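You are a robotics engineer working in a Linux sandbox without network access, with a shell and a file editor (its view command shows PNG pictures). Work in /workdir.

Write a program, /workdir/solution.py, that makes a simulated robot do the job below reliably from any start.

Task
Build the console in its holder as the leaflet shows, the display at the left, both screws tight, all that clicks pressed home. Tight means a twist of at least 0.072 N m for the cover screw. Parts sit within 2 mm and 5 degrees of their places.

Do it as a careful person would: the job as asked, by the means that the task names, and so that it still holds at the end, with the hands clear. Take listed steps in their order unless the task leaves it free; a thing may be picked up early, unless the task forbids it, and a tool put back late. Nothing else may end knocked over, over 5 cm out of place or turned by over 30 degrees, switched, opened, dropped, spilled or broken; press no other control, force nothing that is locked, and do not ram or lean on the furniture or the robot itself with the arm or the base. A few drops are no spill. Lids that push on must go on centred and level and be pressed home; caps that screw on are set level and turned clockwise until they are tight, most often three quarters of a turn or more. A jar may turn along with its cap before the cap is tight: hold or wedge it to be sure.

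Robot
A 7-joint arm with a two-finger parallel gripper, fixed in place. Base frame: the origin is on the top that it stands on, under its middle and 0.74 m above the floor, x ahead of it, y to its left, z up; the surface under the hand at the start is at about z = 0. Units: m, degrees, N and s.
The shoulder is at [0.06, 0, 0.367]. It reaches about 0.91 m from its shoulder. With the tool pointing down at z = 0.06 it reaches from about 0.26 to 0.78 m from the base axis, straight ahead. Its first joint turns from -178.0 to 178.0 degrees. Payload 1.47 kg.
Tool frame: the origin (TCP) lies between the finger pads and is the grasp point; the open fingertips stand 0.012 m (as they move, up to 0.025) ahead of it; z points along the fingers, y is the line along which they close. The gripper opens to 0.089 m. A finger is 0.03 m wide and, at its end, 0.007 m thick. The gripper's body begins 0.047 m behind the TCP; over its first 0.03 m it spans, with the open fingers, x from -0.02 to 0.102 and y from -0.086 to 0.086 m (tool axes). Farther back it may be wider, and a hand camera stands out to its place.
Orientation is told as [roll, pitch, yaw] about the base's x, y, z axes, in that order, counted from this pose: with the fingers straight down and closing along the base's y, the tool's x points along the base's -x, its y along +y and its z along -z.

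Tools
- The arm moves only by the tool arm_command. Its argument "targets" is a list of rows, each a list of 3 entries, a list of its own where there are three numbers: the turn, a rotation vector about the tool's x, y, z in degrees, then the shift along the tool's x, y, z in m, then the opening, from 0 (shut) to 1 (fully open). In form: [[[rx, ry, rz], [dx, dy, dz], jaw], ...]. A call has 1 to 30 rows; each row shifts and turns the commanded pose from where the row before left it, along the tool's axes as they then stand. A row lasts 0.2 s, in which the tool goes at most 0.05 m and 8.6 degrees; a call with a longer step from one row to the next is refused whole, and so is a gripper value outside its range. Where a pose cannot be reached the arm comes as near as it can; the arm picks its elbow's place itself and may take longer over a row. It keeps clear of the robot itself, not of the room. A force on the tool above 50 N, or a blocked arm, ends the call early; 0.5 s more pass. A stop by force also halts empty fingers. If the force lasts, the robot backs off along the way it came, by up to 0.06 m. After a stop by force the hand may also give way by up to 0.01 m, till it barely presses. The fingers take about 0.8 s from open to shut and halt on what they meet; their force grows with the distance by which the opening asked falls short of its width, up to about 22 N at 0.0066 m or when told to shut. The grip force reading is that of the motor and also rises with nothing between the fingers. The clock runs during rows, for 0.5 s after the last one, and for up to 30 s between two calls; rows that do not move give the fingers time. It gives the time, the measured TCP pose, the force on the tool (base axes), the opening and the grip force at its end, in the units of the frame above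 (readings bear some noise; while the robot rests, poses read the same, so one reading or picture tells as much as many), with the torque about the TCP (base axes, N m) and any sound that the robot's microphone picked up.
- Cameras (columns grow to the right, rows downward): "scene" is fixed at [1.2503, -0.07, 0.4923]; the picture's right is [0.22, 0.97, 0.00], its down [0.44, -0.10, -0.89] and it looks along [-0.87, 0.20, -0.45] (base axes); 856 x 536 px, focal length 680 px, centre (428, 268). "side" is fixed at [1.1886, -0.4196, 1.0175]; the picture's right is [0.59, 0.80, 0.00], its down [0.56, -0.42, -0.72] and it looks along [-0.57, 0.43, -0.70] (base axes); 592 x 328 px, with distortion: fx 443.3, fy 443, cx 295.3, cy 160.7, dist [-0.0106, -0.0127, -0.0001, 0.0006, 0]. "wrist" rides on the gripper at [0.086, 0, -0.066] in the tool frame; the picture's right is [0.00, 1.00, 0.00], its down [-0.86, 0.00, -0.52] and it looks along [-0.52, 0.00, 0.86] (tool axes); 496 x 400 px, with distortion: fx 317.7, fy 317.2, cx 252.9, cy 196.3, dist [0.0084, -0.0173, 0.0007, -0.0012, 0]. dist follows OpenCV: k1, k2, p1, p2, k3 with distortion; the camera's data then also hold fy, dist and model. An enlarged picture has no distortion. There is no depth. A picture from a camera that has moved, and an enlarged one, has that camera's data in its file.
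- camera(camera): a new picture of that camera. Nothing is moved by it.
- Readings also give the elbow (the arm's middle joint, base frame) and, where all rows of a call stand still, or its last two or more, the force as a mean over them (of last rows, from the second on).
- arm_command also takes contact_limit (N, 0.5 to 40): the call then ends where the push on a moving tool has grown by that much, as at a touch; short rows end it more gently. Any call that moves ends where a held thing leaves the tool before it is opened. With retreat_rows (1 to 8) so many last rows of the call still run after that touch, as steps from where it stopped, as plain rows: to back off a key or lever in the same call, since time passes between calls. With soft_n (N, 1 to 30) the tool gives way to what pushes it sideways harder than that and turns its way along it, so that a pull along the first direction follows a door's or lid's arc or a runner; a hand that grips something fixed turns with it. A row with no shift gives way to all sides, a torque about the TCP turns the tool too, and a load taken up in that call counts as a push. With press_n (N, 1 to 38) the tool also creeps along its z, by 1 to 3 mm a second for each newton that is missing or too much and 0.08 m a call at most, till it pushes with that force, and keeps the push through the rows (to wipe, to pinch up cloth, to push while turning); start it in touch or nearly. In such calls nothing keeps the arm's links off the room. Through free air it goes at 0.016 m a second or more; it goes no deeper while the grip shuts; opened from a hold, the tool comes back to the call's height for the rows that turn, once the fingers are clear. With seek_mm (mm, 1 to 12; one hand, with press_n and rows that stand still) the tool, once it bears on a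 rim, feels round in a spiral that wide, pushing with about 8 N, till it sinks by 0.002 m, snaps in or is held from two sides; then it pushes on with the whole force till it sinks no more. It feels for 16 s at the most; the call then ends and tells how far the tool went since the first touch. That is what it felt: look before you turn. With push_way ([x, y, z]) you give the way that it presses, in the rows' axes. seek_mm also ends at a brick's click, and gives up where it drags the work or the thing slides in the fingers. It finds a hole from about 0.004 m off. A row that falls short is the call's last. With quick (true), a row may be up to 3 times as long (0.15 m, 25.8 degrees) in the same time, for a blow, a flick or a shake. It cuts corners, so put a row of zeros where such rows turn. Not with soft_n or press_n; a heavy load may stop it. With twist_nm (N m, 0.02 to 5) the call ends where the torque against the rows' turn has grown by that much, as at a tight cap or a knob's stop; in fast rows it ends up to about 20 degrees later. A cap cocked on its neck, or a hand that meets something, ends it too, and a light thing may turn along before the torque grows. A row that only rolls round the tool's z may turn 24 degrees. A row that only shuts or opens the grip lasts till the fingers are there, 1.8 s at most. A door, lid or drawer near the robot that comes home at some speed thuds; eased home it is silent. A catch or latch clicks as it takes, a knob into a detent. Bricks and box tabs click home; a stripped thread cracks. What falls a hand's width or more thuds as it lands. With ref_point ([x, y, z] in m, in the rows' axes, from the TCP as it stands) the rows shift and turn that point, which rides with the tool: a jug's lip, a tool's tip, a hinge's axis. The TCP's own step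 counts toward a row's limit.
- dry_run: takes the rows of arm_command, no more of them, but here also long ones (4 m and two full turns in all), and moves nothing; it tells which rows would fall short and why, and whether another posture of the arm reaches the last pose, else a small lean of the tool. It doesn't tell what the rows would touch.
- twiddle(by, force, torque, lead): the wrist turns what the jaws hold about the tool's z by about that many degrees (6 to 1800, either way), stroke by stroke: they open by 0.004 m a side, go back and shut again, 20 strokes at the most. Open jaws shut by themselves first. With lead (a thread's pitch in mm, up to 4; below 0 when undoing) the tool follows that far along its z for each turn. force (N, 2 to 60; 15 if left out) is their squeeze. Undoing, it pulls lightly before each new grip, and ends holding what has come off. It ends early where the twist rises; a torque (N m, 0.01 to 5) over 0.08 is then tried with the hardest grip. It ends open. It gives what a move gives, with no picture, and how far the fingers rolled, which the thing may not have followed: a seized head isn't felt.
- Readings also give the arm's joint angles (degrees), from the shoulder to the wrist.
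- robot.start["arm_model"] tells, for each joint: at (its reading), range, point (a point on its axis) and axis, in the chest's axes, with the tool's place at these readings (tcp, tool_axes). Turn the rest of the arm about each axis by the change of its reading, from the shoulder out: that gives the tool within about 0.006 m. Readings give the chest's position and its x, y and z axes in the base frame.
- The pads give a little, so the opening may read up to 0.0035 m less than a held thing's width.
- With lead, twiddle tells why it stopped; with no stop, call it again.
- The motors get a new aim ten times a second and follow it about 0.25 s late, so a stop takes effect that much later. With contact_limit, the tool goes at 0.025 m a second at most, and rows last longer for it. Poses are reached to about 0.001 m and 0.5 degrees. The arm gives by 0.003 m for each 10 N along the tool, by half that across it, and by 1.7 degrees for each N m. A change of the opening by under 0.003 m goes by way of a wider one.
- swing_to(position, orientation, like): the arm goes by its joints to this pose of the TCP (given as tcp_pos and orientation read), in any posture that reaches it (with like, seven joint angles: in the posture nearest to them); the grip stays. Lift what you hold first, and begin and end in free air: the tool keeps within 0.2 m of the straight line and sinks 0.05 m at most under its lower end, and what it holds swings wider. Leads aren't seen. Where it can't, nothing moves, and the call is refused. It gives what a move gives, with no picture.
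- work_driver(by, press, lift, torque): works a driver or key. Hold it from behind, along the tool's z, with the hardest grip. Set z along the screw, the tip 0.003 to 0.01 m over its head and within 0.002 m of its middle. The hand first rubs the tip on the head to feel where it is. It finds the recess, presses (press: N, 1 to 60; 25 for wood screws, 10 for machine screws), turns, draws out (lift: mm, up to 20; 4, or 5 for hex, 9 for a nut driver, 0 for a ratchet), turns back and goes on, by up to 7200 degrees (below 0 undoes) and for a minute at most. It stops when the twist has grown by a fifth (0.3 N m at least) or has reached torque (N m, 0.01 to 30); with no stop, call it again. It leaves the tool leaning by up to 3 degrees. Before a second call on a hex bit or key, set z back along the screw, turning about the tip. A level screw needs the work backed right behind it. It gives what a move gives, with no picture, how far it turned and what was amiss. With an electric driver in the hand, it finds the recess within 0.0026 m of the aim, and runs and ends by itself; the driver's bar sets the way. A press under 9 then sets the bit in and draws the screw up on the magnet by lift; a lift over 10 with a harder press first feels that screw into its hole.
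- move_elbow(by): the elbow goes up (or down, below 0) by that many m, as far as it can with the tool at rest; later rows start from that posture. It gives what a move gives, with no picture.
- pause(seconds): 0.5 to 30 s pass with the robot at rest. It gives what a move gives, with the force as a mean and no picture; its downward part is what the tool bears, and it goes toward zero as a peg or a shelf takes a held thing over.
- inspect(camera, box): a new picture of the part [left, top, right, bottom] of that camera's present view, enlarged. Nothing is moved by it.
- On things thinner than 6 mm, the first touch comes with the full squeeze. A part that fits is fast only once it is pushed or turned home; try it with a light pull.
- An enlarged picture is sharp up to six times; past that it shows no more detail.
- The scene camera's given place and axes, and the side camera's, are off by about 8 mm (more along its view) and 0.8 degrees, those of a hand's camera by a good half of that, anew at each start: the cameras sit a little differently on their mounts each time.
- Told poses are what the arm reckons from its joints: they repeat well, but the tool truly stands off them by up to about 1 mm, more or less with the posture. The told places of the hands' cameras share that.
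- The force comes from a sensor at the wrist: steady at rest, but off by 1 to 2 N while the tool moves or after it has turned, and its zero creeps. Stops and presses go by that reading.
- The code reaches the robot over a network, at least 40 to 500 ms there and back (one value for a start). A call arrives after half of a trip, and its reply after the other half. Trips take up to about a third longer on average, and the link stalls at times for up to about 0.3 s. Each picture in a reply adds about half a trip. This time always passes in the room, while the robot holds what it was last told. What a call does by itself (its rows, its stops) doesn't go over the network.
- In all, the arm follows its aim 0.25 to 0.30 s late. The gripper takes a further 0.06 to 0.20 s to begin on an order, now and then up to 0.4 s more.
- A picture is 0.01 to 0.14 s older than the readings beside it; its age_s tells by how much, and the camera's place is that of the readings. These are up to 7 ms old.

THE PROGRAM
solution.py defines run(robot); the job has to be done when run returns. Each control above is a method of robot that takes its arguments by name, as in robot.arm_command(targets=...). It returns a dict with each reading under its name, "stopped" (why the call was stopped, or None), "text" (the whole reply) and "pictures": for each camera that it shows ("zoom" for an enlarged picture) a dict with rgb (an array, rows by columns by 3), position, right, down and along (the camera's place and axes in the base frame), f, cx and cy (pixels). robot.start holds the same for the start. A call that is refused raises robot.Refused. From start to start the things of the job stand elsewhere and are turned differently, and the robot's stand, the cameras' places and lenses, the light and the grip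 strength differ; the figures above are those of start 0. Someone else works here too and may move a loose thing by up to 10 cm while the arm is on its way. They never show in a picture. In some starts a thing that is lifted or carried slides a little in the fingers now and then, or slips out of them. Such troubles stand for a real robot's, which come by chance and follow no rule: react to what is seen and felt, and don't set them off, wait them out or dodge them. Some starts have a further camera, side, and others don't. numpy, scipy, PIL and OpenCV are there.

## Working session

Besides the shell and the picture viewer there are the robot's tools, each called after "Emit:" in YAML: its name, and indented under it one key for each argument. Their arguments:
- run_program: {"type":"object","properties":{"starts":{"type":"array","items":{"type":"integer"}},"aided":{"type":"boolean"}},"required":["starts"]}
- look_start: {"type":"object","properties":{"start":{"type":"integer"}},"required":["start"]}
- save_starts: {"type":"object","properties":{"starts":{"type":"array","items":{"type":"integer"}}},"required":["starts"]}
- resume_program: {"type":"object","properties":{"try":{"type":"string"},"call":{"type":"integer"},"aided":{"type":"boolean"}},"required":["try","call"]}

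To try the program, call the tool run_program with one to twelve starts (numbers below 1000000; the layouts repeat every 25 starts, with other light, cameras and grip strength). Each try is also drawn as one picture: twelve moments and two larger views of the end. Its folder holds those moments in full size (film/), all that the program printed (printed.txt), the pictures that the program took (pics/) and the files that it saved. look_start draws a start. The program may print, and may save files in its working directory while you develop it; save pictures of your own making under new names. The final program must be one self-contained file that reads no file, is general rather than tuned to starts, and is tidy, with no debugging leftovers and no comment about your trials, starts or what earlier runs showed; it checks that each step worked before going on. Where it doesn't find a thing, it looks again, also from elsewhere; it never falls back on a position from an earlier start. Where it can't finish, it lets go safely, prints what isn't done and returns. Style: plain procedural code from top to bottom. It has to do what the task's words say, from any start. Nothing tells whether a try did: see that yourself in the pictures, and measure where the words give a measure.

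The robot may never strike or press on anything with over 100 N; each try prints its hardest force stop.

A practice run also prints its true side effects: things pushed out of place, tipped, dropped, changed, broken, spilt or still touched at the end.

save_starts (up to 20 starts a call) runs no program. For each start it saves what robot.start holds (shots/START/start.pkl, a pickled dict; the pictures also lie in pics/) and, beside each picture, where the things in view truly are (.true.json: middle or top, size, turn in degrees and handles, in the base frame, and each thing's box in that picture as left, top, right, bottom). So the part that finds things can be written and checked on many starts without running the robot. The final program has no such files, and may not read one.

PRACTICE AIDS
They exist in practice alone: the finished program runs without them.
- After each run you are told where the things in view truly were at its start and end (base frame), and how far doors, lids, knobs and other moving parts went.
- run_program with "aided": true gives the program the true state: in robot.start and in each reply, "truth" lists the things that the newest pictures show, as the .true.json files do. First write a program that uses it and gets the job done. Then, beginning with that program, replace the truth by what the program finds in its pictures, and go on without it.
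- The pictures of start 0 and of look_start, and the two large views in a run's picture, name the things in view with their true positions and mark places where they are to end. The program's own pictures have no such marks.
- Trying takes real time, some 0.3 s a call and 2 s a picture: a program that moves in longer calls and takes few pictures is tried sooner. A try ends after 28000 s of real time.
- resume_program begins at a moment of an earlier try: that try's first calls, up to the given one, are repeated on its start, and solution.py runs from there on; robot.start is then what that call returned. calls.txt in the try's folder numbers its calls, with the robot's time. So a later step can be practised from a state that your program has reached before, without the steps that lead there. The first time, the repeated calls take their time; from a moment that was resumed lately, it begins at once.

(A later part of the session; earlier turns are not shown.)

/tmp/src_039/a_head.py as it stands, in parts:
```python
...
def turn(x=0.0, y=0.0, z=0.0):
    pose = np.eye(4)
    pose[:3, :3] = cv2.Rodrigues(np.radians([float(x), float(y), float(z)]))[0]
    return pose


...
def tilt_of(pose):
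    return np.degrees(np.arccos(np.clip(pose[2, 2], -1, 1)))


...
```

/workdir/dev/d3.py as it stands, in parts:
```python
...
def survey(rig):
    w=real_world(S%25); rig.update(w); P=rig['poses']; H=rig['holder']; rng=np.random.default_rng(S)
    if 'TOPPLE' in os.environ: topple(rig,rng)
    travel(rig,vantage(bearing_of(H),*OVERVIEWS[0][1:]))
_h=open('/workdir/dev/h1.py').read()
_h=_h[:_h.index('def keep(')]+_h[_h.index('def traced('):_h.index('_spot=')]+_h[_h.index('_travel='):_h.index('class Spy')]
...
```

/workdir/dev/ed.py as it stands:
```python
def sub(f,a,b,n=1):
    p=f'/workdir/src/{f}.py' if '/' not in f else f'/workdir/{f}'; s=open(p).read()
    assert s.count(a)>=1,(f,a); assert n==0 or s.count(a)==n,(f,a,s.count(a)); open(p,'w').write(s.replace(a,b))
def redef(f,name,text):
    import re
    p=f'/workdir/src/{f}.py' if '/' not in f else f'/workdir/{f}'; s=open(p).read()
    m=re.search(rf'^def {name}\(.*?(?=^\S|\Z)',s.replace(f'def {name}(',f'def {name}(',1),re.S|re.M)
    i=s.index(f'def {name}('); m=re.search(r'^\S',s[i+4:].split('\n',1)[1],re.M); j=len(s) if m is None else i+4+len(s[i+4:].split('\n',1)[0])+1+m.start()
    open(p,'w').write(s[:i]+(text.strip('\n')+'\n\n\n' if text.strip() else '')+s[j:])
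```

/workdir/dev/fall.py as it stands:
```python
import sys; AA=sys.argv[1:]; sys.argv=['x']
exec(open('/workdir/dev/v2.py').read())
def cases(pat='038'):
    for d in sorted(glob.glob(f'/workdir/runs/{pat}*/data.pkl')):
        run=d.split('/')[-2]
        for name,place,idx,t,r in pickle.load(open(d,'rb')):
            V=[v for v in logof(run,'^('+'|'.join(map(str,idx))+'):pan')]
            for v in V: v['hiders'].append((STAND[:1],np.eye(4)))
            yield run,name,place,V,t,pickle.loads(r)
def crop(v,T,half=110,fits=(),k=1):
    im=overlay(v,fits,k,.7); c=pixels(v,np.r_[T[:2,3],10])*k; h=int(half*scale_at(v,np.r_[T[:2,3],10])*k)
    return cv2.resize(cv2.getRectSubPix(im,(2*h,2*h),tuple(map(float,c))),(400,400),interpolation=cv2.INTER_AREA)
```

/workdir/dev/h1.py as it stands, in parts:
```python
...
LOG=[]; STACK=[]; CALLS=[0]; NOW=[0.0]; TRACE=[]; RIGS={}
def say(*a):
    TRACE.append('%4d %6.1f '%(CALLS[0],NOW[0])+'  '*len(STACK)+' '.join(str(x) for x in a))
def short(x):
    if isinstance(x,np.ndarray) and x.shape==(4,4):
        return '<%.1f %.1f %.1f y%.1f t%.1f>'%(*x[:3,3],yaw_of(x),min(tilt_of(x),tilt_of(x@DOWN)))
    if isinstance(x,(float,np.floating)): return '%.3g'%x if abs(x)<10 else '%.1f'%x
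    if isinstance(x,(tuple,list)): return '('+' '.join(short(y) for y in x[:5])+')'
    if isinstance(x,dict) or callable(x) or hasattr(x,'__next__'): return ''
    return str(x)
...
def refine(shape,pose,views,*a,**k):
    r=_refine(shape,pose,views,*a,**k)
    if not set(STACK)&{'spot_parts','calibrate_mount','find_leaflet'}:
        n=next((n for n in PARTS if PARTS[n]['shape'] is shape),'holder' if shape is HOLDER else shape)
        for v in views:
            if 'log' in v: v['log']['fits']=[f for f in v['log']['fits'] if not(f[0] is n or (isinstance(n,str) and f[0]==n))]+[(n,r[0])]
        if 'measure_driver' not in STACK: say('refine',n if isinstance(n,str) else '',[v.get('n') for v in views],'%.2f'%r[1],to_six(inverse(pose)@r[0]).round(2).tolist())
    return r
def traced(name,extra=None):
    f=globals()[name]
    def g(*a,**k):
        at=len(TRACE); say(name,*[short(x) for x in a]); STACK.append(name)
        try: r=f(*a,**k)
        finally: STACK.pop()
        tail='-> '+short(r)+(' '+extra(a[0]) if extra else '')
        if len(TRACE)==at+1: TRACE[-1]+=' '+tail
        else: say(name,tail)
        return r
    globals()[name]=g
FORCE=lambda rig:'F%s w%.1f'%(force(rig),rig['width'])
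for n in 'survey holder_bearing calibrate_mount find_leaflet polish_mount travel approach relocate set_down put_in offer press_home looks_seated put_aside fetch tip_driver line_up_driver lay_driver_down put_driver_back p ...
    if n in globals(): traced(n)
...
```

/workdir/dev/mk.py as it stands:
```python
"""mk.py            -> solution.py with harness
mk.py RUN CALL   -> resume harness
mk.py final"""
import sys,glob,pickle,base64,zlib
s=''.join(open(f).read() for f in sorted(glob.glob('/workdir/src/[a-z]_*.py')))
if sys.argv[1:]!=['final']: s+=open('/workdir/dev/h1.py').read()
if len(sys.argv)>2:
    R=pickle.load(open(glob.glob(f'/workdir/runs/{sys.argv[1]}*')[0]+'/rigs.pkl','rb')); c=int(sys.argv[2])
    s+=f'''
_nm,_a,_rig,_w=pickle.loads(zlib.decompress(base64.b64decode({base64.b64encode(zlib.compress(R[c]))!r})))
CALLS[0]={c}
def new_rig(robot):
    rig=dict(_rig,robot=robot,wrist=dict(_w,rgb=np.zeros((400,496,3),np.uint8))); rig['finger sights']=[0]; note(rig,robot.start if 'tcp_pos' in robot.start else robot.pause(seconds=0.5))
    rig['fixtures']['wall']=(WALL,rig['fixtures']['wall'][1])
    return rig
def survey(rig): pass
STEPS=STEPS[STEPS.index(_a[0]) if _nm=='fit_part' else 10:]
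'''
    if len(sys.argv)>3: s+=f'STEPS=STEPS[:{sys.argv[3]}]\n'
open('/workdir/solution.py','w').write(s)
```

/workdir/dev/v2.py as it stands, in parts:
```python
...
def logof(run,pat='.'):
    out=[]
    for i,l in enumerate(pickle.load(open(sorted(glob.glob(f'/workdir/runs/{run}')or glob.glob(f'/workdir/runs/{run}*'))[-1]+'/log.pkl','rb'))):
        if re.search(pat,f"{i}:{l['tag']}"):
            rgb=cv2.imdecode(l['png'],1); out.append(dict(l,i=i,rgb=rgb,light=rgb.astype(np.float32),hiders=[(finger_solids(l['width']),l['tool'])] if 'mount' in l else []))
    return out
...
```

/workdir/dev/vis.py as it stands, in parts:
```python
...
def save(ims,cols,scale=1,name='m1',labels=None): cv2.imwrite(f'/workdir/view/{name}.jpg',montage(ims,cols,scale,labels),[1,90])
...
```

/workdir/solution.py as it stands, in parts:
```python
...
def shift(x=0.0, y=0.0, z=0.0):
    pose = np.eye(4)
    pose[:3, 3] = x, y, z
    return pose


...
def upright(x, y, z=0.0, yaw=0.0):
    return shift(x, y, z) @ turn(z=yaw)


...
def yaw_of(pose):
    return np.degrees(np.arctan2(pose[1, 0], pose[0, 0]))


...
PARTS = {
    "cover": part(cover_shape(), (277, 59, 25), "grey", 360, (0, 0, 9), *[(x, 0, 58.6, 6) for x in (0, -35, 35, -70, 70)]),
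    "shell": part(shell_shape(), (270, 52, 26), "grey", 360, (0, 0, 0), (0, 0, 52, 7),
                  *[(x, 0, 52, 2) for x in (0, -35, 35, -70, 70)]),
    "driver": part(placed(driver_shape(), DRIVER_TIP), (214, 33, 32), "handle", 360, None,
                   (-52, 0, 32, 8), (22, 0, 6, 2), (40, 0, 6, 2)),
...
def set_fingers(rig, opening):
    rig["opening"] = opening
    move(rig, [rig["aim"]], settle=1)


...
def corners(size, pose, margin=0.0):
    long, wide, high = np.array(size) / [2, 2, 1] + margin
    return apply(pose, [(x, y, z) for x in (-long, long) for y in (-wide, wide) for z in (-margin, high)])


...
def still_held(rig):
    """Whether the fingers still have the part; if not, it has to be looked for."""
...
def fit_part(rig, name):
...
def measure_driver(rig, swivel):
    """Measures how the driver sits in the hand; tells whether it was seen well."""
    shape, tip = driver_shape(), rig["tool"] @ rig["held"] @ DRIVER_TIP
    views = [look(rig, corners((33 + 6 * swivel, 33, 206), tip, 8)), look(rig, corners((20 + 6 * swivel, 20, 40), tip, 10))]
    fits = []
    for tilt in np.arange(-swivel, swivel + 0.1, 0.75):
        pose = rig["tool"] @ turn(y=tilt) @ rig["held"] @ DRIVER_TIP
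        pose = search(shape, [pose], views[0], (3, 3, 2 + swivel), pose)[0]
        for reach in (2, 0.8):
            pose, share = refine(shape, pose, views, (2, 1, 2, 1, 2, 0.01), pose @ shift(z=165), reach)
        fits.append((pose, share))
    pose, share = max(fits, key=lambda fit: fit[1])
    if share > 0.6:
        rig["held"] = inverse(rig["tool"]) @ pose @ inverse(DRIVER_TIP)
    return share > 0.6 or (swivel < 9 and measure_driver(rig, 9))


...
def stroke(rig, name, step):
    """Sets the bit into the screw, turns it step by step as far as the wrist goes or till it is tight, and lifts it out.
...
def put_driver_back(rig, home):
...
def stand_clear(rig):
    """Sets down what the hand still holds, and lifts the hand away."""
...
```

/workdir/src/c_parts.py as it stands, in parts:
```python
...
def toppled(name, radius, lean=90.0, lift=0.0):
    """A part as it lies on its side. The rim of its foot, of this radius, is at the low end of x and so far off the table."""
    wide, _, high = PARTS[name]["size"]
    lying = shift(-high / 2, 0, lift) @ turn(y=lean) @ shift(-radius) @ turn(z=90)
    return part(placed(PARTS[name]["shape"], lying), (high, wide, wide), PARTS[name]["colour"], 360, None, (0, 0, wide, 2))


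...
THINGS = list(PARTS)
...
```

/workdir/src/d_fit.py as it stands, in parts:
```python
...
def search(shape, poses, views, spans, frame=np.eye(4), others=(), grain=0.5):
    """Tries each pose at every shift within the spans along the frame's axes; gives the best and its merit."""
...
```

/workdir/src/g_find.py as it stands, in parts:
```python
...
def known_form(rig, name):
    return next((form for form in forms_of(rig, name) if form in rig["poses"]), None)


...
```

View /workdir/view/m1.jpg

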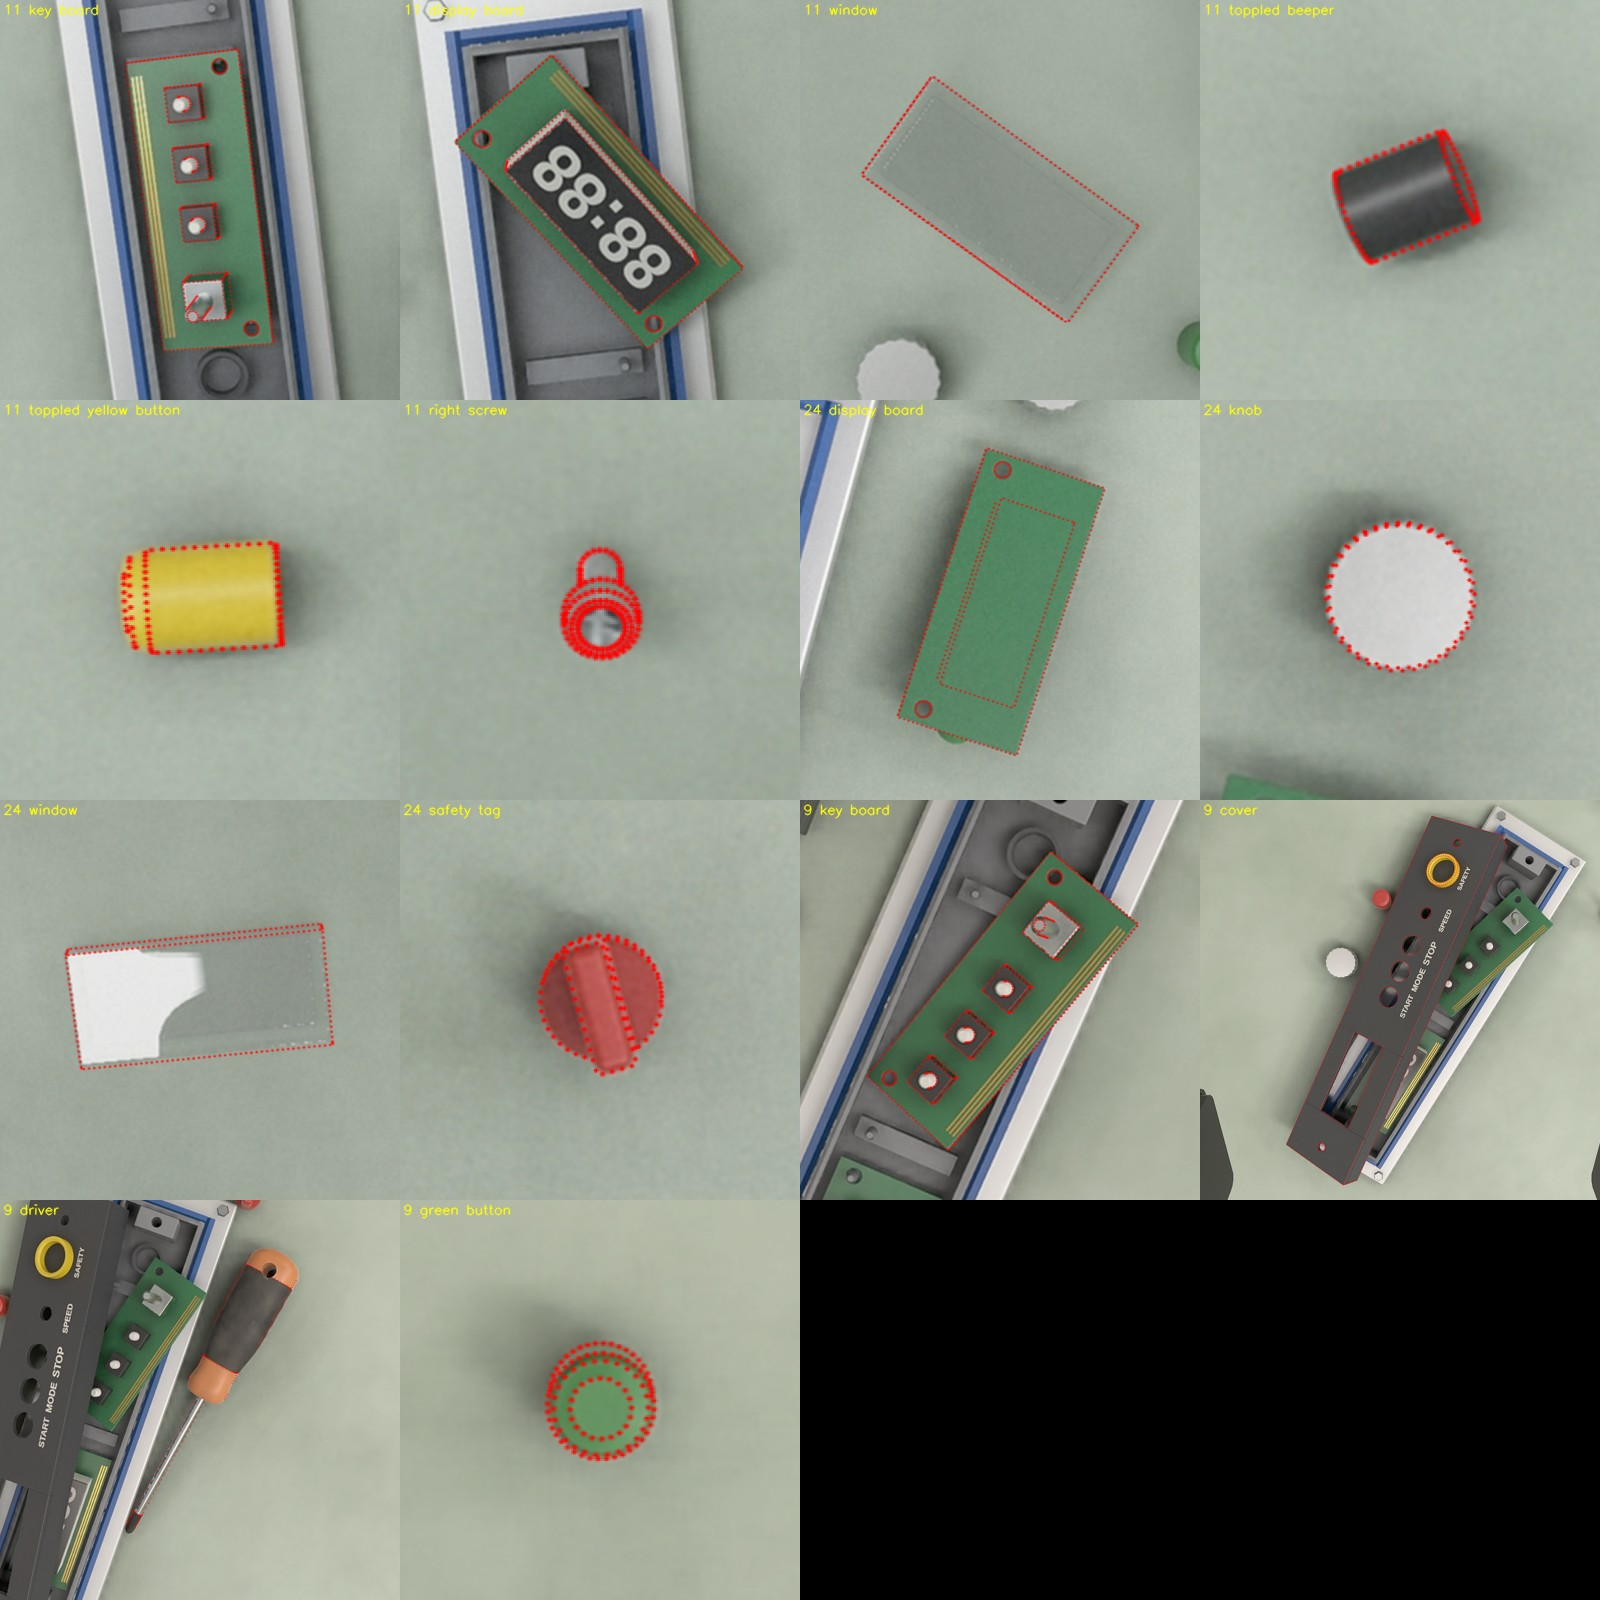

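```bash
cd /workdir; cat > /tmp/e.py <<'E'
exec(open('/workdir/dev/ed.py').read())
sub('g_find','''        fits.append((pose, share))
    pose, share = max(fits, key=lambda fit: fit[1])
    return pose, credit''','''        fits.append((pose, share * (corners(size, pose)[::2, 2].max() > 2.5 and pose[2, 3] > -1)))
    pose, share = max(fits, key=lambda fit: fit[1])
    return pose, credit''')
sub('dev/h1.py',"plan_move stands_proud tipping_site'","plan_move tipping_site stand_up fell_into_seat look_near fit_fallen close_fit'")
sub('dev/h1.py',"{'spot_parts','calibrate_mount','find_leaflet'}","{'spot_parts','calibrate_mount','find_leaflet','fit_fallen','close_fit'}")
sub('dev/h1.py',"find_leaflet polish_mount travel","find_leaflet travel")
sub('dev/h1.py',"def traced(name","""_cf=close_fit
def close_fit(n,pose,views):
    r=_cf(n,pose,views)
    for v in views: v['log']['fits']=[(n,r[0])]
    TRACE[-1]+=str([v['n'] for v in views]); return r
_ln=look_near
def look_near(rig,n):
    _ln(rig,n); f=known_form(rig,n)
    for l in LOG[-2:]: l['fits']=[(f,rig['poses'][f])] if f else []; l['near']=(n,rig['last seen'][n])
    return f,rig['poses'].get(f)
def traced(name""")
E
python /tmp/e.py; cat > dev/drops.py <<'E'

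# ---- practice: the fingers are opened on purpose
_carry=carry; DONE=set(); RNG=[None]
def carry(rig,goal):
    n=rig['holding']
    if n in DONE or n not in THINGS or not set(STACK)&{'put_in','put_driver_back'}: return _carry(rig,goal)
    DONE.add(n); R=RNG[0]; kind=R.choice(KINDS) if n!='driver' else 'off'
    if kind=='none': return _carry(rig,goal)
    now=rig['tool']@rig['held']; goal=rig['holder']@upright(R.uniform(-90,90),0,0,0) if n=='driver' else goal
    at=shift(z=70)@now if kind=='table' else shift(z=R.uniform(0,1)*(72-goal[2,3]))@goal if kind=='seat' else upright(*goal[:2,3]+R.uniform(-25,25,2),78,yaw_of(now if n=='driver' else goal)+R.uniform(-15,15))
    if _carry(rig,at):
        say('DROP',n,kind,short(at)); set_fingers(rig,rig['width']+12); set_fingers(rig,0); OUT.append(kind)
    return still_held(rig)
OUT=[]
def _run(robot):
    rig=new_rig(robot); survey(rig); RNG[0]=np.random.default_rng(int(abs(rig['holder'][0,3])*1000))
    for n in STEPS:
        OUT.clear(); c=CALLS[0]
        try:
            if n in PARTS: fit_part(rig,n)
            else: put_driver_back(rig,rig['poses']['driver'])
            print(n[:12],*OUT,'ok',c,end='; ')
        except (RuntimeError,robot.Refused) as e:
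            print(n[:12],*OUT,'FAIL',c,e,end='; '); say('FAIL',n,e)
            try: stand_clear(rig)
            except RuntimeError as e: print(e); return
            if n in('shell','key board','cover'): return
KINDS=['seat','seat','off','table']
E
python dev/mk.py; cat dev/drops.py >> solution.py; python -c "import solution"; export OMP_NUM_THREADS=1 OPENBLAS_NUM_THREADS=1; python dev/d3.py 11 15 2>&1 | tail -5 | cut -c1-300
```

```text
11 0 0 ['Stopped because no survey. Not done: shell, display board, key board, '] 
15 0 0 ['Stopped because no survey. Not done: shell, display board, key board, '] 
```

```bash
cd /workdir; cat dev/d3.py
```

```text
"""kinematic smoke test of the whole job: d3.py LAYOUTS"""
import sys; BB=sys.argv[1:]; sys.argv=['x']
exec(open('/workdir/dev/d2.py').read())
import os, traceback
class Refused(Exception): pass
class Fake:
    Refused=Refused
    def __init__(s,st): s.start=st; s.q=np.array(st['joint angles']); s.m={'model':st['arm_model']}; r={}; note(r,st); s.T=r['tool']; s.w=88.9; s.obj=0; s.t=0; s.turned=0
    def rep(s,stop=None):
        if stop: OUT.append('STOP '+'/'.join(STACK[-3:]))
        return {'tcp_pos':s.T[:3,3]/1000,'orientation':Rotation.from_matrix((s.T@DOWN)[:3,:3]).as_euler('xyz',degrees=True),'width':s.w/1000,'stopped':stop,'joint angles':s.q.round(1).tolist(),'force':[0,0,0],'wrist_torque':[0,0,max(0,s.turned-2200)*.006],'text':'','time':s.t}
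    def arm_command(s,targets,**k):
        assert 1<=len(targets)<=30,len(targets)
        for r,d,j in targets:
            if length(d)>.05 or length(r)>(24 if length(r[:2])<.3 else 8.6): raise Refused(f'long row {r} {d}')
            T=s.T@shift(*1000*np.array(d))@turn(*r); q=posture(s.m,T,s.q); s.t+=.2
            if q is None: return s.rep('falls short')
            s.T,s.q,s.w=T,q,max(j*88.9,s.obj)
            if 'stroke' in STACK and (r[2]>0 or r[2]>-2): s.turned+=r[2]
            if s.w>s.obj+1: s.obj=0
        return s.rep()
    def swing_to(s,position,orientation,like):
        T=shift(*1000*np.array(position)); T[:3,:3]=Rotation.from_euler('xyz',orientation,degrees=True).as_matrix(); T=T@DOWN; q=posture(s.m,T,like)
        if q is None: q=np.array(like)
        s.T,s.q=T,q; s.t+=2; return s.rep()
def look(rig,points=None): return {'hiders':[],'pose':rig['tool']@rig['mount']}
def refine(shape,pose,*a,**k): return pose,.9
def search(shape,poses,*a,**k): return poses[len(poses)//2],.9
def match(name,guess,*a,**k): return guess,.9
def measure_driver(rig,s): return True
def push(rig,goal,w): move(rig,[shift(z=5)@goal]); return goal[2,3]+5,True
def locate(rig,name):
    if name not in rig['poses']: OUT.append('lost '+name); rig['poses'][name]=rig['last seen'][name]
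_take=take
def take(rig,name,pose,grip,width):
    def sf(rig,o): F.obj=width if o==0 else 0; _sf(rig,o)
    global set_fingers; _sf=set_fingers; set_fingers=sf
    try: return _take(rig,name,pose,grip,width)
    finally: set_fingers=_sf
_tighten=tighten
def tighten(rig,name): F.turned=0; return _tighten(rig,name)
def real_world(s):
    import glob
    for f in sorted(glob.glob('/workdir/runs/0*_start*/rigs.pkl'))[::-1]:
        if int(f.split('start')[1].split('/')[0])%25!=s: continue
        R=pickle.load(open(f,'rb')); ks=[k for k in R if k>0]
        if not ks: continue
        _,a,r,_=pickle.loads(R[min(ks)])
        if a==('shell',) and len(r['poses'])==len(PARTS):
            r['fixtures']={k:({'wall':WALL,'holder':HOLDER_BULK,'leaflet':LEAFLET_BULK}[k],v[1]) for k,v in r['fixtures'].items()}
            return {k:r[k] for k in('holder','poses','table','fixtures')}
    raise RuntimeError('no survey')
def survey(rig):
    w=real_world(S%25); rig.update(w); P=rig['poses']; H=rig['holder']; rng=np.random.default_rng(S)
    if 'TOPPLE' in os.environ: topple(rig,rng)
    travel(rig,vantage(bearing_of(H),*OVERVIEWS[0][1:]))
_h=open('/workdir/dev/h1.py').read()
_h=_h[:_h.index('def keep(')]+_h[_h.index('def traced('):_h.index('_spot=')]+_h[_h.index('_travel='):_h.index('class Spy')]
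exec(_h)
for S in map(int,BB):
    OUT=[]; TRACE.clear(); RIGS.clear(); F=Fake(pickle.load(open(f'/workdir/shots/{S%25}/start.pkl','rb'))); _p=print; print=lambda *a:OUT.append(a[0][:70])
    try: run(F)
    except Exception: traceback.print_exc()
    print=_p; print(S,'%.0f'%F.t,sum('!' in l for l in TRACE),OUT[:3],OUT[-1:] if len(OUT)>3 else '',flush=True)
    os.makedirs(f'/workdir/runs/fake_{S}',exist_ok=True); open(f'/workdir/runs/fake_{S}/trace.txt','w').write('\n'.join(TRACE)); pickle.dump(RIGS,open(f'/workdir/runs/fake_{S}/rigs.pkl','wb'))
```

```bash
cd /workdir; cat > /tmp/e.py <<'E'
exec(open('/workdir/dev/ed.py').read())
sub('dev/d3.py','==len(PARTS)','==len(THINGS)')
sub('dev/d3.py','return guess,.9','return guess[0],.9')
sub('dev/d3.py',"""    if name not in rig['poses']: OUT.append('lost '+name); rig['poses'][name]=rig['last seen'][name]
""","""    if not known_form(rig,name):
        L=rig['last seen'][name]; rig['poses'][name]=upright(*L[:2,3],0,yaw_of(L))
        if tilt_of(L)<70: OUT.append('lost '+name)
    return known_form(rig,name)
def topple(rig,rng):
    for n in THINGS:
        if 'toppled '+n in PARTS and rig['poses'][n][2,3]<3:
            rig['last seen'][n]=rig['poses'].pop(n); rig['poses']['toppled '+n]=rig['last seen'][n]@turn(z=rng.uniform(0,360))
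""")
E
python /tmp/e.py; export OMP_NUM_THREADS=1 OPENBLAS_NUM_THREADS=1; nproc; time (python dev/d3.py 11 15 2>&1 | tail -5 | cut -c1-300 & TOPPLE=1 python dev/d3.py 9 1 2>&1 | tail -5 | cut -c1-300; wait); grep -A12 -m1 stand_up runs/fake_9/trace.txt | cut -c1-200
```

```text
1
9 663 0 ['STOP relocate/set_down/travel', 'Stopped because the left screw does not get tight. Not done: tightenin'] 
1 104 0 ['Stopped because the hand has no room to move the toppled yellow button'] 
11 596 0 ['Stopped because the left screw does not get tight. Not done: tightenin'] 
15 583 0 ['Stopped because the left screw does not get tight. Not done: tightenin'] 
   0    0.0     stand_up  toppled beeper
   0    0.0       take  toppled beeper <239.8 227.9 -0.0 y-30.5 t0.0> <13.4 -0.0 28.2 y-0.0 t8.0> 13
   0    0.0         approach  toppled beeper <239.8 227.9 -0.0 y-30.5 t0.0> <13.4 -0.0 28.2 y-0.0 t8.0>
   0    0.0           travel  <208.5 246.3 105.8 y-30.5 t8.0> <251.3 221.1 28.2 y-30.5 t8.0> -> True
   0    0.0           close_fit toppled beeper <239.8 227.9 -0.0 y-30.5 t0.0> () -> (<239.8 227.9 -0.0 y-30.5 t0.0> 0.9)
   0    0.0           close_fit toppled beeper <239.8 227.9 -0.0 y-30.5 t0.0> ( ) -> (<239.8 227.9 -0.0 y-30.5 t0.0> 0.9)
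   0    0.0         approach -> <239.8 227.9 -0.0 y-30.5 t0.0>
   0    0.0       take -> True F[0 0 0] w13.0
   0    0.0       set_down  <176.6 363.4 7.7 y112.0 t74.0>
   0    0.0         travel  <185.4 341.8 46.4 y112.0 t66.0> -> True
   0    0.0         check_grip   -> None [  -9.4    0.    29.8 -179.6   -0.    12.6]
   0    0.0         lower  <185.4 341.8 28.4 y112.0 t66.0> -> None F[0 0 0] w13.0
   0    0.0         release  <176.6 363.4 7.7 y112.0 t74.0> -> None F[0 0 0] w22.0
real	0m37.942s
user	1m6.805s
sys	0m0.327s
```

```bash
cd /workdir; cat > /tmp/e.py <<'E'
exec(open('/workdir/dev/ed.py').read())
sub('dev/d3.py','_tighten=tighten','_stroke=stroke\ndef stroke(rig,n,s): _stroke(rig,n,s); return .2*(F.turned>2190)\n_tighten=tighten')
sub('c_parts','''PARTS[name]["colour"], 360, None, (0, 0, wide, 2))''','''PARTS[name]["colour"], 360, None,
                (0, 0, wide, 2), (0, 90, high - 0.5, 2))''')
E
python /tmp/e.py; export OMP_NUM_THREADS=1 OPENBLAS_NUM_THREADS=1; (python dev/d3.py 0 10 2>&1 | tail -5 | cut -c1-300 & TOPPLE=1 python dev/d3.py 1 12 2>&1 | tail -5 | cut -c1-300; wait); python dev/mk.py; cat dev/drops.py >> solution.py; python -c "import solution"
```

```text
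0 629 0 ['The console is built.'] 
10 694 0 ['The console is built.'] 
1 856 0 ['The console is built.'] 
12 775 0 ['The console is built.'] 
```

Emit:
run_program:
  starts: [11,9,2,3,6,13]

```text
start 11: the program ran to its end; ended at 1885 s after 1299 calls; force stops 0; side effects: none; picture: runs/040_start11/film.png
truly, at the start (base frame, m): console shell middle [0.714, -0.249, 0.013], turned -178.0 degrees; display board middle [0.743, -0.06, 0.008], turned -86.0 degrees; key board middle [0.793, 0.106, 0.017], turned 168.0 degrees; console cover middle [0.277, -0.153, 0.013], turned 179.0 degrees; green button middle [0.512, -0.264, 0.011], turned -158.0 degrees; yellow button middle [0.537, 0.026, 0.011], turned 166.0 degrees; red button middle [0.305, 0.029, 0.011], turned 102.0 degrees; cover screw middle [0.288, 0.107, 0.009], turned -169.0 degrees; cover screw middle [0.232, -0.062, 0.009], turned 161.0 degrees; beeper middle [0.459, 0.056, 0.008], turned -20.0 degrees; display window middle [0.825, -0.082, 0.005], turned 126.0 degrees; speed knob middle [0.535, -0.179, 0.008], turned 128.0 degrees; safety tag middle [0.484, -0.147, 0.012], turned -116.0 degrees
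truly, at the end (base frame, m): 
shell table ok 55; display boar seat ok 121; key board table ok 167; beeper table ok 288; green button seat FAIL 414 the hand has no room to move the toppled green button; yellow butto seat ok 454; red button seat ok 506; cover seat ok 559; left screw seat ok 604; right screw off FAIL 675 the hand has no room to move the toppled right screw; tightening t off ok 715; window seat ok 779; knob off FAIL 881 the knob would not go into its seat; safety tag seat ok 1247; calls 1299 time 1884 cpu 206 odd 4

start 9: the program ran to its end; ended at 1060 s after 1062 calls; force stops 0; side effects: none; picture: runs/040_start9/film.png
truly, at the start (base frame, m): console shell middle [0.5, 0.089, 0.013], turned -44.0 degrees; display board middle [0.324, -0.152, 0.008], turned 100.0 degrees; key board middle [0.22, 0.036, 0.017], turned -1.0 degrees; console cover middle [0.704, -0.193, 0.013], turned -44.0 degrees; green button middle [0.597, -0.294, 0.011], turned -48.0 degrees; yellow button middle [0.662, -0.251, 0.011], turned -152.0 degrees; red button middle [0.56, -0.098, 0.011], turned 150.0 degrees; cover screw middle [0.73, -0.328, 0.017], turned -45.0 degrees; cover screw middle [0.754, -0.352, 0.017], turned -45.0 degrees; beeper middle [0.239, 0.229, 0.008], turned -138.0 degrees; display window middle [0.284, 0.177, 0.005], turned 179.0 degrees; speed knob middle [0.521, -0.053, 0.008], turned -156.0 degrees; safety tag middle [0.507, -0.274, 0.012], turned 34.0 degrees; console leaflet middle [0.654, 0.18, 0.133], turned -42.0 degrees; cross screwdriver middle [0.813, -0.142, 0.015], turned 156.0 degrees
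truly, at the end (base frame, m): console shell middle [0.474, -0.12, 0.021], turned -45.0 degrees; display board middle [0.426, -0.072, 0.023], turned -45.0 degrees; key board middle [0.5, -0.145, 0.032], turned -45.0 degrees; console cover middle [0.475, -0.12, 0.03], turned -45.0 degrees; green button middle [0.474, -0.12, 0.033], turned -4.0 degrees; yellow button middle [0.489, -0.135, 0.033], turned -103.0 degrees; red button middle [0.57, -0.115, 0.007], turned 139.0 degrees; cover screw middle [0.697, -0.379, 0.003], turned -33.0 degrees; cover screw middle [0.562, -0.208, 0.037], turned -79.0 degrees; beeper middle [0.547, -0.193, 0.019], turned -147.0 degrees; display window middle [0.426, -0.072, 0.039], turned 135.0 degrees; speed knob middle [0.523, -0.168, 0.046], turned 177.0 degrees; safety tag middle [0.496, -0.28, 0.007], turned 120.0 degrees; console leaflet middle [0.654, 0.18, 0.133], turned -42.0 degrees; cross screwdriver middle [0.797, -0.136, 0.015], turned 155.0 degrees
shell table ok 55; display boar table ok 123; key board seat ok 188; beeper off ok 271; green button ok 387; yellow butto off ok 500; red button off FAIL 616 the hand has no room to move the toppled red button; cover seat ok 656; left screw table FAIL 701 the hand has no room to move the toppled left screw; right screw seat FAIL 741 the hand has no room to move the toppled right screw; tightening t off ok 830; window table ok 895; knob seat ok 959; safety tag seat FAIL 1022 the hand has no room to move the toppled safety tag; calls 1062 time 1058 cpu 208 odd 4

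start 2: the program ran to its end; ended at 1221 s after 984 calls; force stops 0; side effects: none; picture: runs/040_start2/film.png
truly, at the start (base frame, m): console shell middle [0.198, 0.435, 0.013], turned 5.0 degrees; display board middle [0.352, 0.054, 0.008], turned -173.0 degrees; key board middle [0.243, 0.342, 0.017], turned -170.0 degrees; console cover middle [0.633, 0.373, 0.013], turned -1.0 degrees; green button middle [0.429, 0.33, 0.011], turned -152.0 degrees; yellow button middle [0.639, 0.279, 0.011], turned 26.0 degrees; red button middle [0.716, 0.219, 0.011], turned -97.0 degrees; cover screw middle [0.748, 0.285, 0.017], turned 0.0 degrees; cover screw middle [0.653, 0.217, 0.009], turned -17.0 degrees; beeper middle [0.313, 0.171, 0.008], turned 121.0 degrees; display window middle [-0.006, 0.281, 0.005], turned 55.0 degrees; speed knob middle [0.521, 0.132, 0.008], turned -89.0 degrees; safety tag middle [0.712, 0.171, 0.012], turned -43.0 degrees; console leaflet middle [0.398, 0.592, 0.133], turned 0.0 degrees; cross screwdriver middle [0.708, 0.452, 0.015], turned -179.0 degrees
truly, at the end (base frame, m): console shell middle [0.42, 0.25, 0.021], turned 0.0 degrees; display board middle [0.352, 0.25, 0.023], turned 0.0 degrees; key board middle [0.456, 0.249, 0.032], turned 0.0 degrees; console cover middle [0.42, 0.249, 0.03], turned 0.0 degrees; green button middle [0.42, 0.249, 0.033], turned -180.0 degrees; yellow button middle [0.441, 0.249, 0.033], turned -15.0 degrees; red button middle [0.462, 0.249, 0.033], turned -103.0 degrees; cover screw middle [0.544, 0.25, 0.037], turned -30.0 degrees; cover screw middle [0.296, 0.25, 0.037], turned -10.0 degrees; display window middle [0.352, 0.249, 0.039], turned 0.0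 degrees; speed knob middle [0.488, 0.249, 0.046], turned -95.0 degrees; safety tag middle [0.521, 0.249, 0.049], turned -180.0 degrees; cross screwdriver middle [0.691, 0.451, 0.015], turned 180.0 degrees; console leaflet middle [0.398, 0.592, 0.133], turned 0.0 degrees
shell table ok 54; display boar table ok 121; key board ok 186; beeper off FAIL 249 the hand has no room to move the beeper; green button seat ok 293; yellow butto table ok 345; red button seat ok 408; cover ok 462; left screw table ok 525; right screw seat ok 588; tightening t off ok 658; window seat ok 747; knob seat ok 812; safety tag off ok 865; calls 984 time 1220 cpu 142 odd 4

start 3: the program ran to its end; ended at 1894 s after 1517 calls; force stops 0; side effects: none; picture: runs/040_start3/film.png
truly, at the start (base frame, m): console shell middle [0.435, 0.062, 0.013], turned -177.0 degrees; display board middle [0.254, -0.014, 0.008], turned 176.0 degrees; key board middle [0.348, -0.24, 0.017], turned 177.0 degrees; console cover middle [0.722, -0.197, 0.013], turned -45.0 degrees; green button middle [0.471, -0.256, 0.011], turned -110.0 degrees; yellow button middle [0.587, -0.045, 0.011], turned -164.0 degrees; red button middle [0.39, -0.155, 0.011], turned 33.0 degrees; cover screw middle [0.591, -0.292, 0.009], turned 1.0 degrees; cover screw middle [0.629, -0.319, 0.009], turned 44.0 degrees; beeper middle [0.323, 0.187, 0.008], turned -77.0 degrees; display window middle [0.258, 0.234, 0.005], turned -126.0 degrees; speed knob middle [0.666, -0.027, 0.008], turned -2.0 degrees; safety tag middle [0.539, -0.313, 0.012], turned -91.0 degrees; cross screwdriver middle [0.803, -0.158, 0.015], turned 137.0 degrees
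truly, at the end (base frame, m): console shell middle [0.473, -0.12, 0.021], turned -45.0 degrees; display board middle [0.425, -0.072, 0.023], turned -45.0 degrees; key board middle [0.499, -0.145, 0.032], turned -45.0 degrees; console cover middle [0.473, -0.119, 0.03], turned -45.0 degrees; green button middle [0.473, -0.119, 0.033], turned 121.0 degrees; yellow button middle [0.488, -0.134, 0.033], turned 20.0 degrees; red button middle [0.503, -0.149, 0.033], turned 3.0 degrees; cover screw middle [0.445, -0.015, 0.003], turned 153.0 degrees; cover screw middle [0.633, -0.319, 0.003], turned -12.0 degrees; display window middle [0.425, -0.071, 0.039], turned 135.0 degrees; speed knob middle [0.521, -0.167, 0.046], turned 75.0 degrees; safety tag middle [0.539, -0.313, 0.012], turned -91.0 degrees; console leaflet middle [0.752, 0.105, 0.133], turned -42.0 degrees; cross screwdriver middle [0.796, -0.146, 0.015], turned 143.0 degrees
shell table ok 54; display boar seat FAIL 120 the hand has no room to move the display board; key board seat ok 189; beeper off FAIL 235 the hand has no room to move the beeper; green button off ok 352; yellow butto table ok 572; red button table ok 685; cover seat ok 780; left screw off FAIL 826 the hand has no room to move the toppled left screw; right screw table FAIL 866 the hand has no room to move the toppled right screw; tightening t off ok 916; window seat ok 1010; knob table ok 1130; safety tag FAIL 1221 the safety tag was not found; calls 1517 time 1888 cpu 387 odd 2

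start 6: the program ran to its end; ended at 1136 s after 1023 calls; force stops 0; side effects: none; picture: runs/040_start6/film.png
truly, at the start (base frame, m): console shell middle [0.496, 0.113, 0.013], turned -49.0 degrees; display board middle [0.374, 0.086, 0.008], turned -148.0 degrees; key board middle [0.316, -0.144, 0.017], turned 52.0 degrees; console cover middle [0.664, -0.171, 0.013], turned -46.0 degrees; green button middle [0.52, -0.01, 0.011], turned 104.0 degrees; yellow button middle [0.625, -0.366, 0.011], turned 89.0 degrees; red button middle [0.641, -0.008, 0.011], turned 169.0 degrees; cover screw middle [0.591, -0.393, 0.009], turned -158.0 degrees; cover screw middle [0.465, -0.388, 0.009], turned -86.0 degrees; beeper middle [0.333, 0.194, 0.008], turned 140.0 degrees; display window middle [0.199, 0.029, 0.005], turned 5.0 degrees; speed knob middle [0.606, -0.271, 0.008], turned -59.0 degrees; safety tag middle [0.382, -0.184, 0.012], turned -33.0 degrees
truly, at the end (base frame, m): console shell middle [0.474, -0.121, 0.021], turned -45.0 degrees; display board middle [0.426, -0.073, 0.023], turned -45.0 degrees; key board middle [0.499, -0.146, 0.032], turned -44.0 degrees; console cover middle [0.474, -0.121, 0.03], turned -45.0 degrees; green button middle [0.474, -0.121, 0.033], turned 50.0 degrees; yellow button middle [0.489, -0.136, 0.033], turned 90.0 degrees; red button middle [0.504, -0.15, 0.033], turned 65.0 degrees; cover screw middle [0.562, -0.208, 0.037], turned -145.0 degrees; cover screw middle [0.386, -0.033, 0.037], turned -48.0 degrees; display window middle [0.426, -0.073, 0.039], turned -45.0 degrees; speed knob middle [0.522, -0.169, 0.046], turned -84.0 degrees; safety tag middle [0.546, -0.192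, 0.049], turned -45.0 degrees; cross screwdriver middle [0.729, -0.096, 0.015], turned 136.0 degrees; console leaflet middle [0.813, 0.047, 0.133], turned -49.0 degrees
shell table ok 54; display boar seat ok 119; key board seat ok 164; beeper off FAIL 210 the hand has no room to move the beeper; green button seat ok 257; yellow butto seat ok 310; red button table ok 362; cover off ok 505; left screw table ok 570; right screw seat FAIL 633 the hand has no room to move the toppled right screw; tightening t off ok 674; window seat ok 736; knob seat ok 854; safety tag table ok 924; calls 1023 time 1136 cpu 223 odd 0

start 13: the program ran to its end; ended at 1124 s after 757 calls; force stops 0; side effects: none; picture: runs/040_start13/film.png
truly, at the start (base frame, m): console shell middle [0.538, -0.077, 0.013], turned 153.0 degrees; display board middle [0.817, -0.049, 0.008], turned 164.0 degrees; key board middle [0.596, -0.349, 0.017], turned -127.0 degrees; console cover middle [0.321, -0.305, 0.013], turned 172.0 degrees; green button middle [0.161, -0.197, 0.011], turned 140.0 degrees; yellow button middle [0.216, -0.151, 0.011], turned -176.0 degrees; red button middle [0.294, -0.175, 0.011], turned -30.0 degrees; cover screw middle [0.26, -0.068, 0.009], turned -166.0 degrees; beeper middle [0.809, -0.166, 0.008], turned 48.0 degrees; display window middle [0.74, -0.355, 0.005], turned -37.0 degrees; speed knob middle [0.428, -0.396, 0.008], turned -100.0 degrees; safety tag middle [0.285, -0.104, 0.012], turned 60.0 degrees
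truly, at the end (base frame, m): console shell middle [0.481, -0.2, 0.021], turned -180.0 degrees; display board middle [0.549, -0.2, 0.023], turned 180.0 degrees; key board middle [0.445, -0.2, 0.032], turned -180.0 degrees; console cover middle [0.483, -0.245, 0.028], turned 177.0 degrees; green button middle [0.481, -0.2, 0.033], turned -167.0 degrees; yellow button middle [0.46, -0.2, 0.033], turned 122.0 degrees; red button middle [0.439, -0.2, 0.033], turned -10.0 degrees; cover screw middle [0.26, -0.068, 0.009], turned -166.0 degrees; beeper middle [0.378, -0.2, 0.019], turned 18.0 degrees; display window middle [0.74, -0.355, 0.005], turned -37.0 degrees; speed knob middle [0.428, -0.396, 0.008], turned -100.0 degrees; safety tag middle [0.285, -0.104, 0.012], turned 60.0 degrees
shell off ok 55; display boar seat ok 122; key board seat ok 194; beeper off ok 239; green button seat ok 447; yellow butto off ok 526; red button seat ok 665; cover off FAIL 717 the hand has no room to move the cover; calls 757 time 1116 cpu 147 odd 0
```

```bash
cd /workdir; sed -n '/fit_part  safety tag/,$p' runs/040_start3/trace.txt | grep -v "panorama\|unknown\|travel" | cut -c1-170 | head -14; cat > dev/v4.py <<'E'
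"""the last look_near picture before each FAIL"""
exec(open('/workdir/dev/fall.py').read())
ims=[];lab=[]
for d in sorted(glob.glob(f'/workdir/runs/{AA[0]}*')):
    run=d.split('/')[-1]; p=None; ln=''
    for l in open(d+'/trace.txt'):
        m=re.search(r'panorama (\d+)',l)
        if m: q=int(m.group(1))
        if 'look_near ->' in l: p=q-1; ln=l.split('->')[1].strip()
        if 'FAIL' in l and p:
            v=logof(run,f'^{p}:')[0]; T=v['fits'][0][1] if v['fits'] else v['near'][1]; n=v['near'][0]
            ims.append(crop(v,T,32+PARTS[n]['size'][0]*.45,[],2)); lab.append(run[9:]+' '+n); print(run,p,ln)
save(ims,5,.8,labels=lab)
E
python dev/v4.py 040
```

```text
1221 1585.1 fit_part  safety tag
1221 1585.1   fetch  safety tag ((<-0.0 0.0 35.5 y180.0 t0.0> 6 1.39) (<0.0 -0.0 35.5 y-0.0 t0.0> 6 0.00479))
1221 1585.1     relocate  safety tag 
1221 1585.1       plan_move  safety tag  -> ((<540.0 -313.5 -0.0 y85.1 t0.0> <0.0 -0.0 27.3 y-75.0 t0.0> 18) <409.3 -314.5 0.0 y76.3 t0.0>)
1221 1585.1       take  safety tag <540.0 -313.5 -0.0 y85.1 t0.0> <0.0 -0.0 27.3 y-75.0 t0.0> 18
1222 1588.0         approach  safety tag <540.0 -313.5 -0.0 y85.1 t0.0> <0.0 -0.0 27.3 y-75.0 t0.0>
1225 1591.9           close_fit safety tag <540.0 -313.5 -0.0 y85.1 t0.0> ()[171] -> (<539.7 -313.7 -0.4 y86.9 t0.0> 0.573)
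1227 1594.3           close_fit safety tag <539.7 -313.7 -0.4 y86.9 t0.0> ( )[171, 172] -> (<539.6 -313.5 -1.3 y89.2 t0.0> 0.567)
1227 1594.3         approach -> None
1227 1594.3       take -> False F[-0.  -0.1 -0.4] w27.0
1227 1594.3     relocate -> False
1227 1594.3     look_near  safety tag
1253 1609.3       fit_fallen  ( ) safety tag <540.0 -313.5 -0.0 y85.1 t0.0> -> (<539.5 -313.8 -1.8 y89.4 t1.4> 0)
1253 1609.3       fit_fallen  ( ) toppled safety tag <540.0 -313.5 -0.0 y85.1 t0.0> -> (<542.1 -312.6 -6.2 y-139.4 t36.1> 0)
040_start11 65 (toppled green button <480.9 -40.0 4.1 y-90.6 t18.9>)
040_start11 100 (toppled right screw <377.1 -49.4 34.6 y159.0 t21.1>)
040_start11 123 (knob <475.3 -134.4 3.2 y-1.5 t20.9>)
040_start13 101 (cover <481.0 -196.8 5.2 y-180.0 t9.0>)
040_start2 46 (beeper <505.3 237.9 15.3 y-14.1 t0.7>)
040_start3 28 (display board <425.4 -71.3 13.0 y-45.1 t2.0>)
040_start3 53 (beeper <539.5 -310.1 2.5 y-0.2 t20.1>)
040_start3 120 (toppled left screw <403.2 -19.2 3.9 y45.2 t28.1>)
040_start3 125 (toppled right screw <540.6 -315.0 7.2 y-172.4 t9.2>)
040_start3 185 (None None)
040_start6 38 (beeper <560.1 -209.4 13.2 y-33.5 t33.4>)
040_start6 96 (toppled right screw <565.5 -216.0 11.6 y-44.4 t5.7>)
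040_start9 92 (toppled red button <569.7 -115.1 -0.0 y-131.7 t0.0>)
040_start9 104 (toppled left screw <761.8 -354.1 2.7 y-44.7 t7.1>)
040_start9 116 (toppled right screw <754.5 -356.2 0.9 y-134.2 t16.2>)
040_start9 148 (toppled safety tag <545.6 -191.7 23.0 y-126.4 t31.9>)
```

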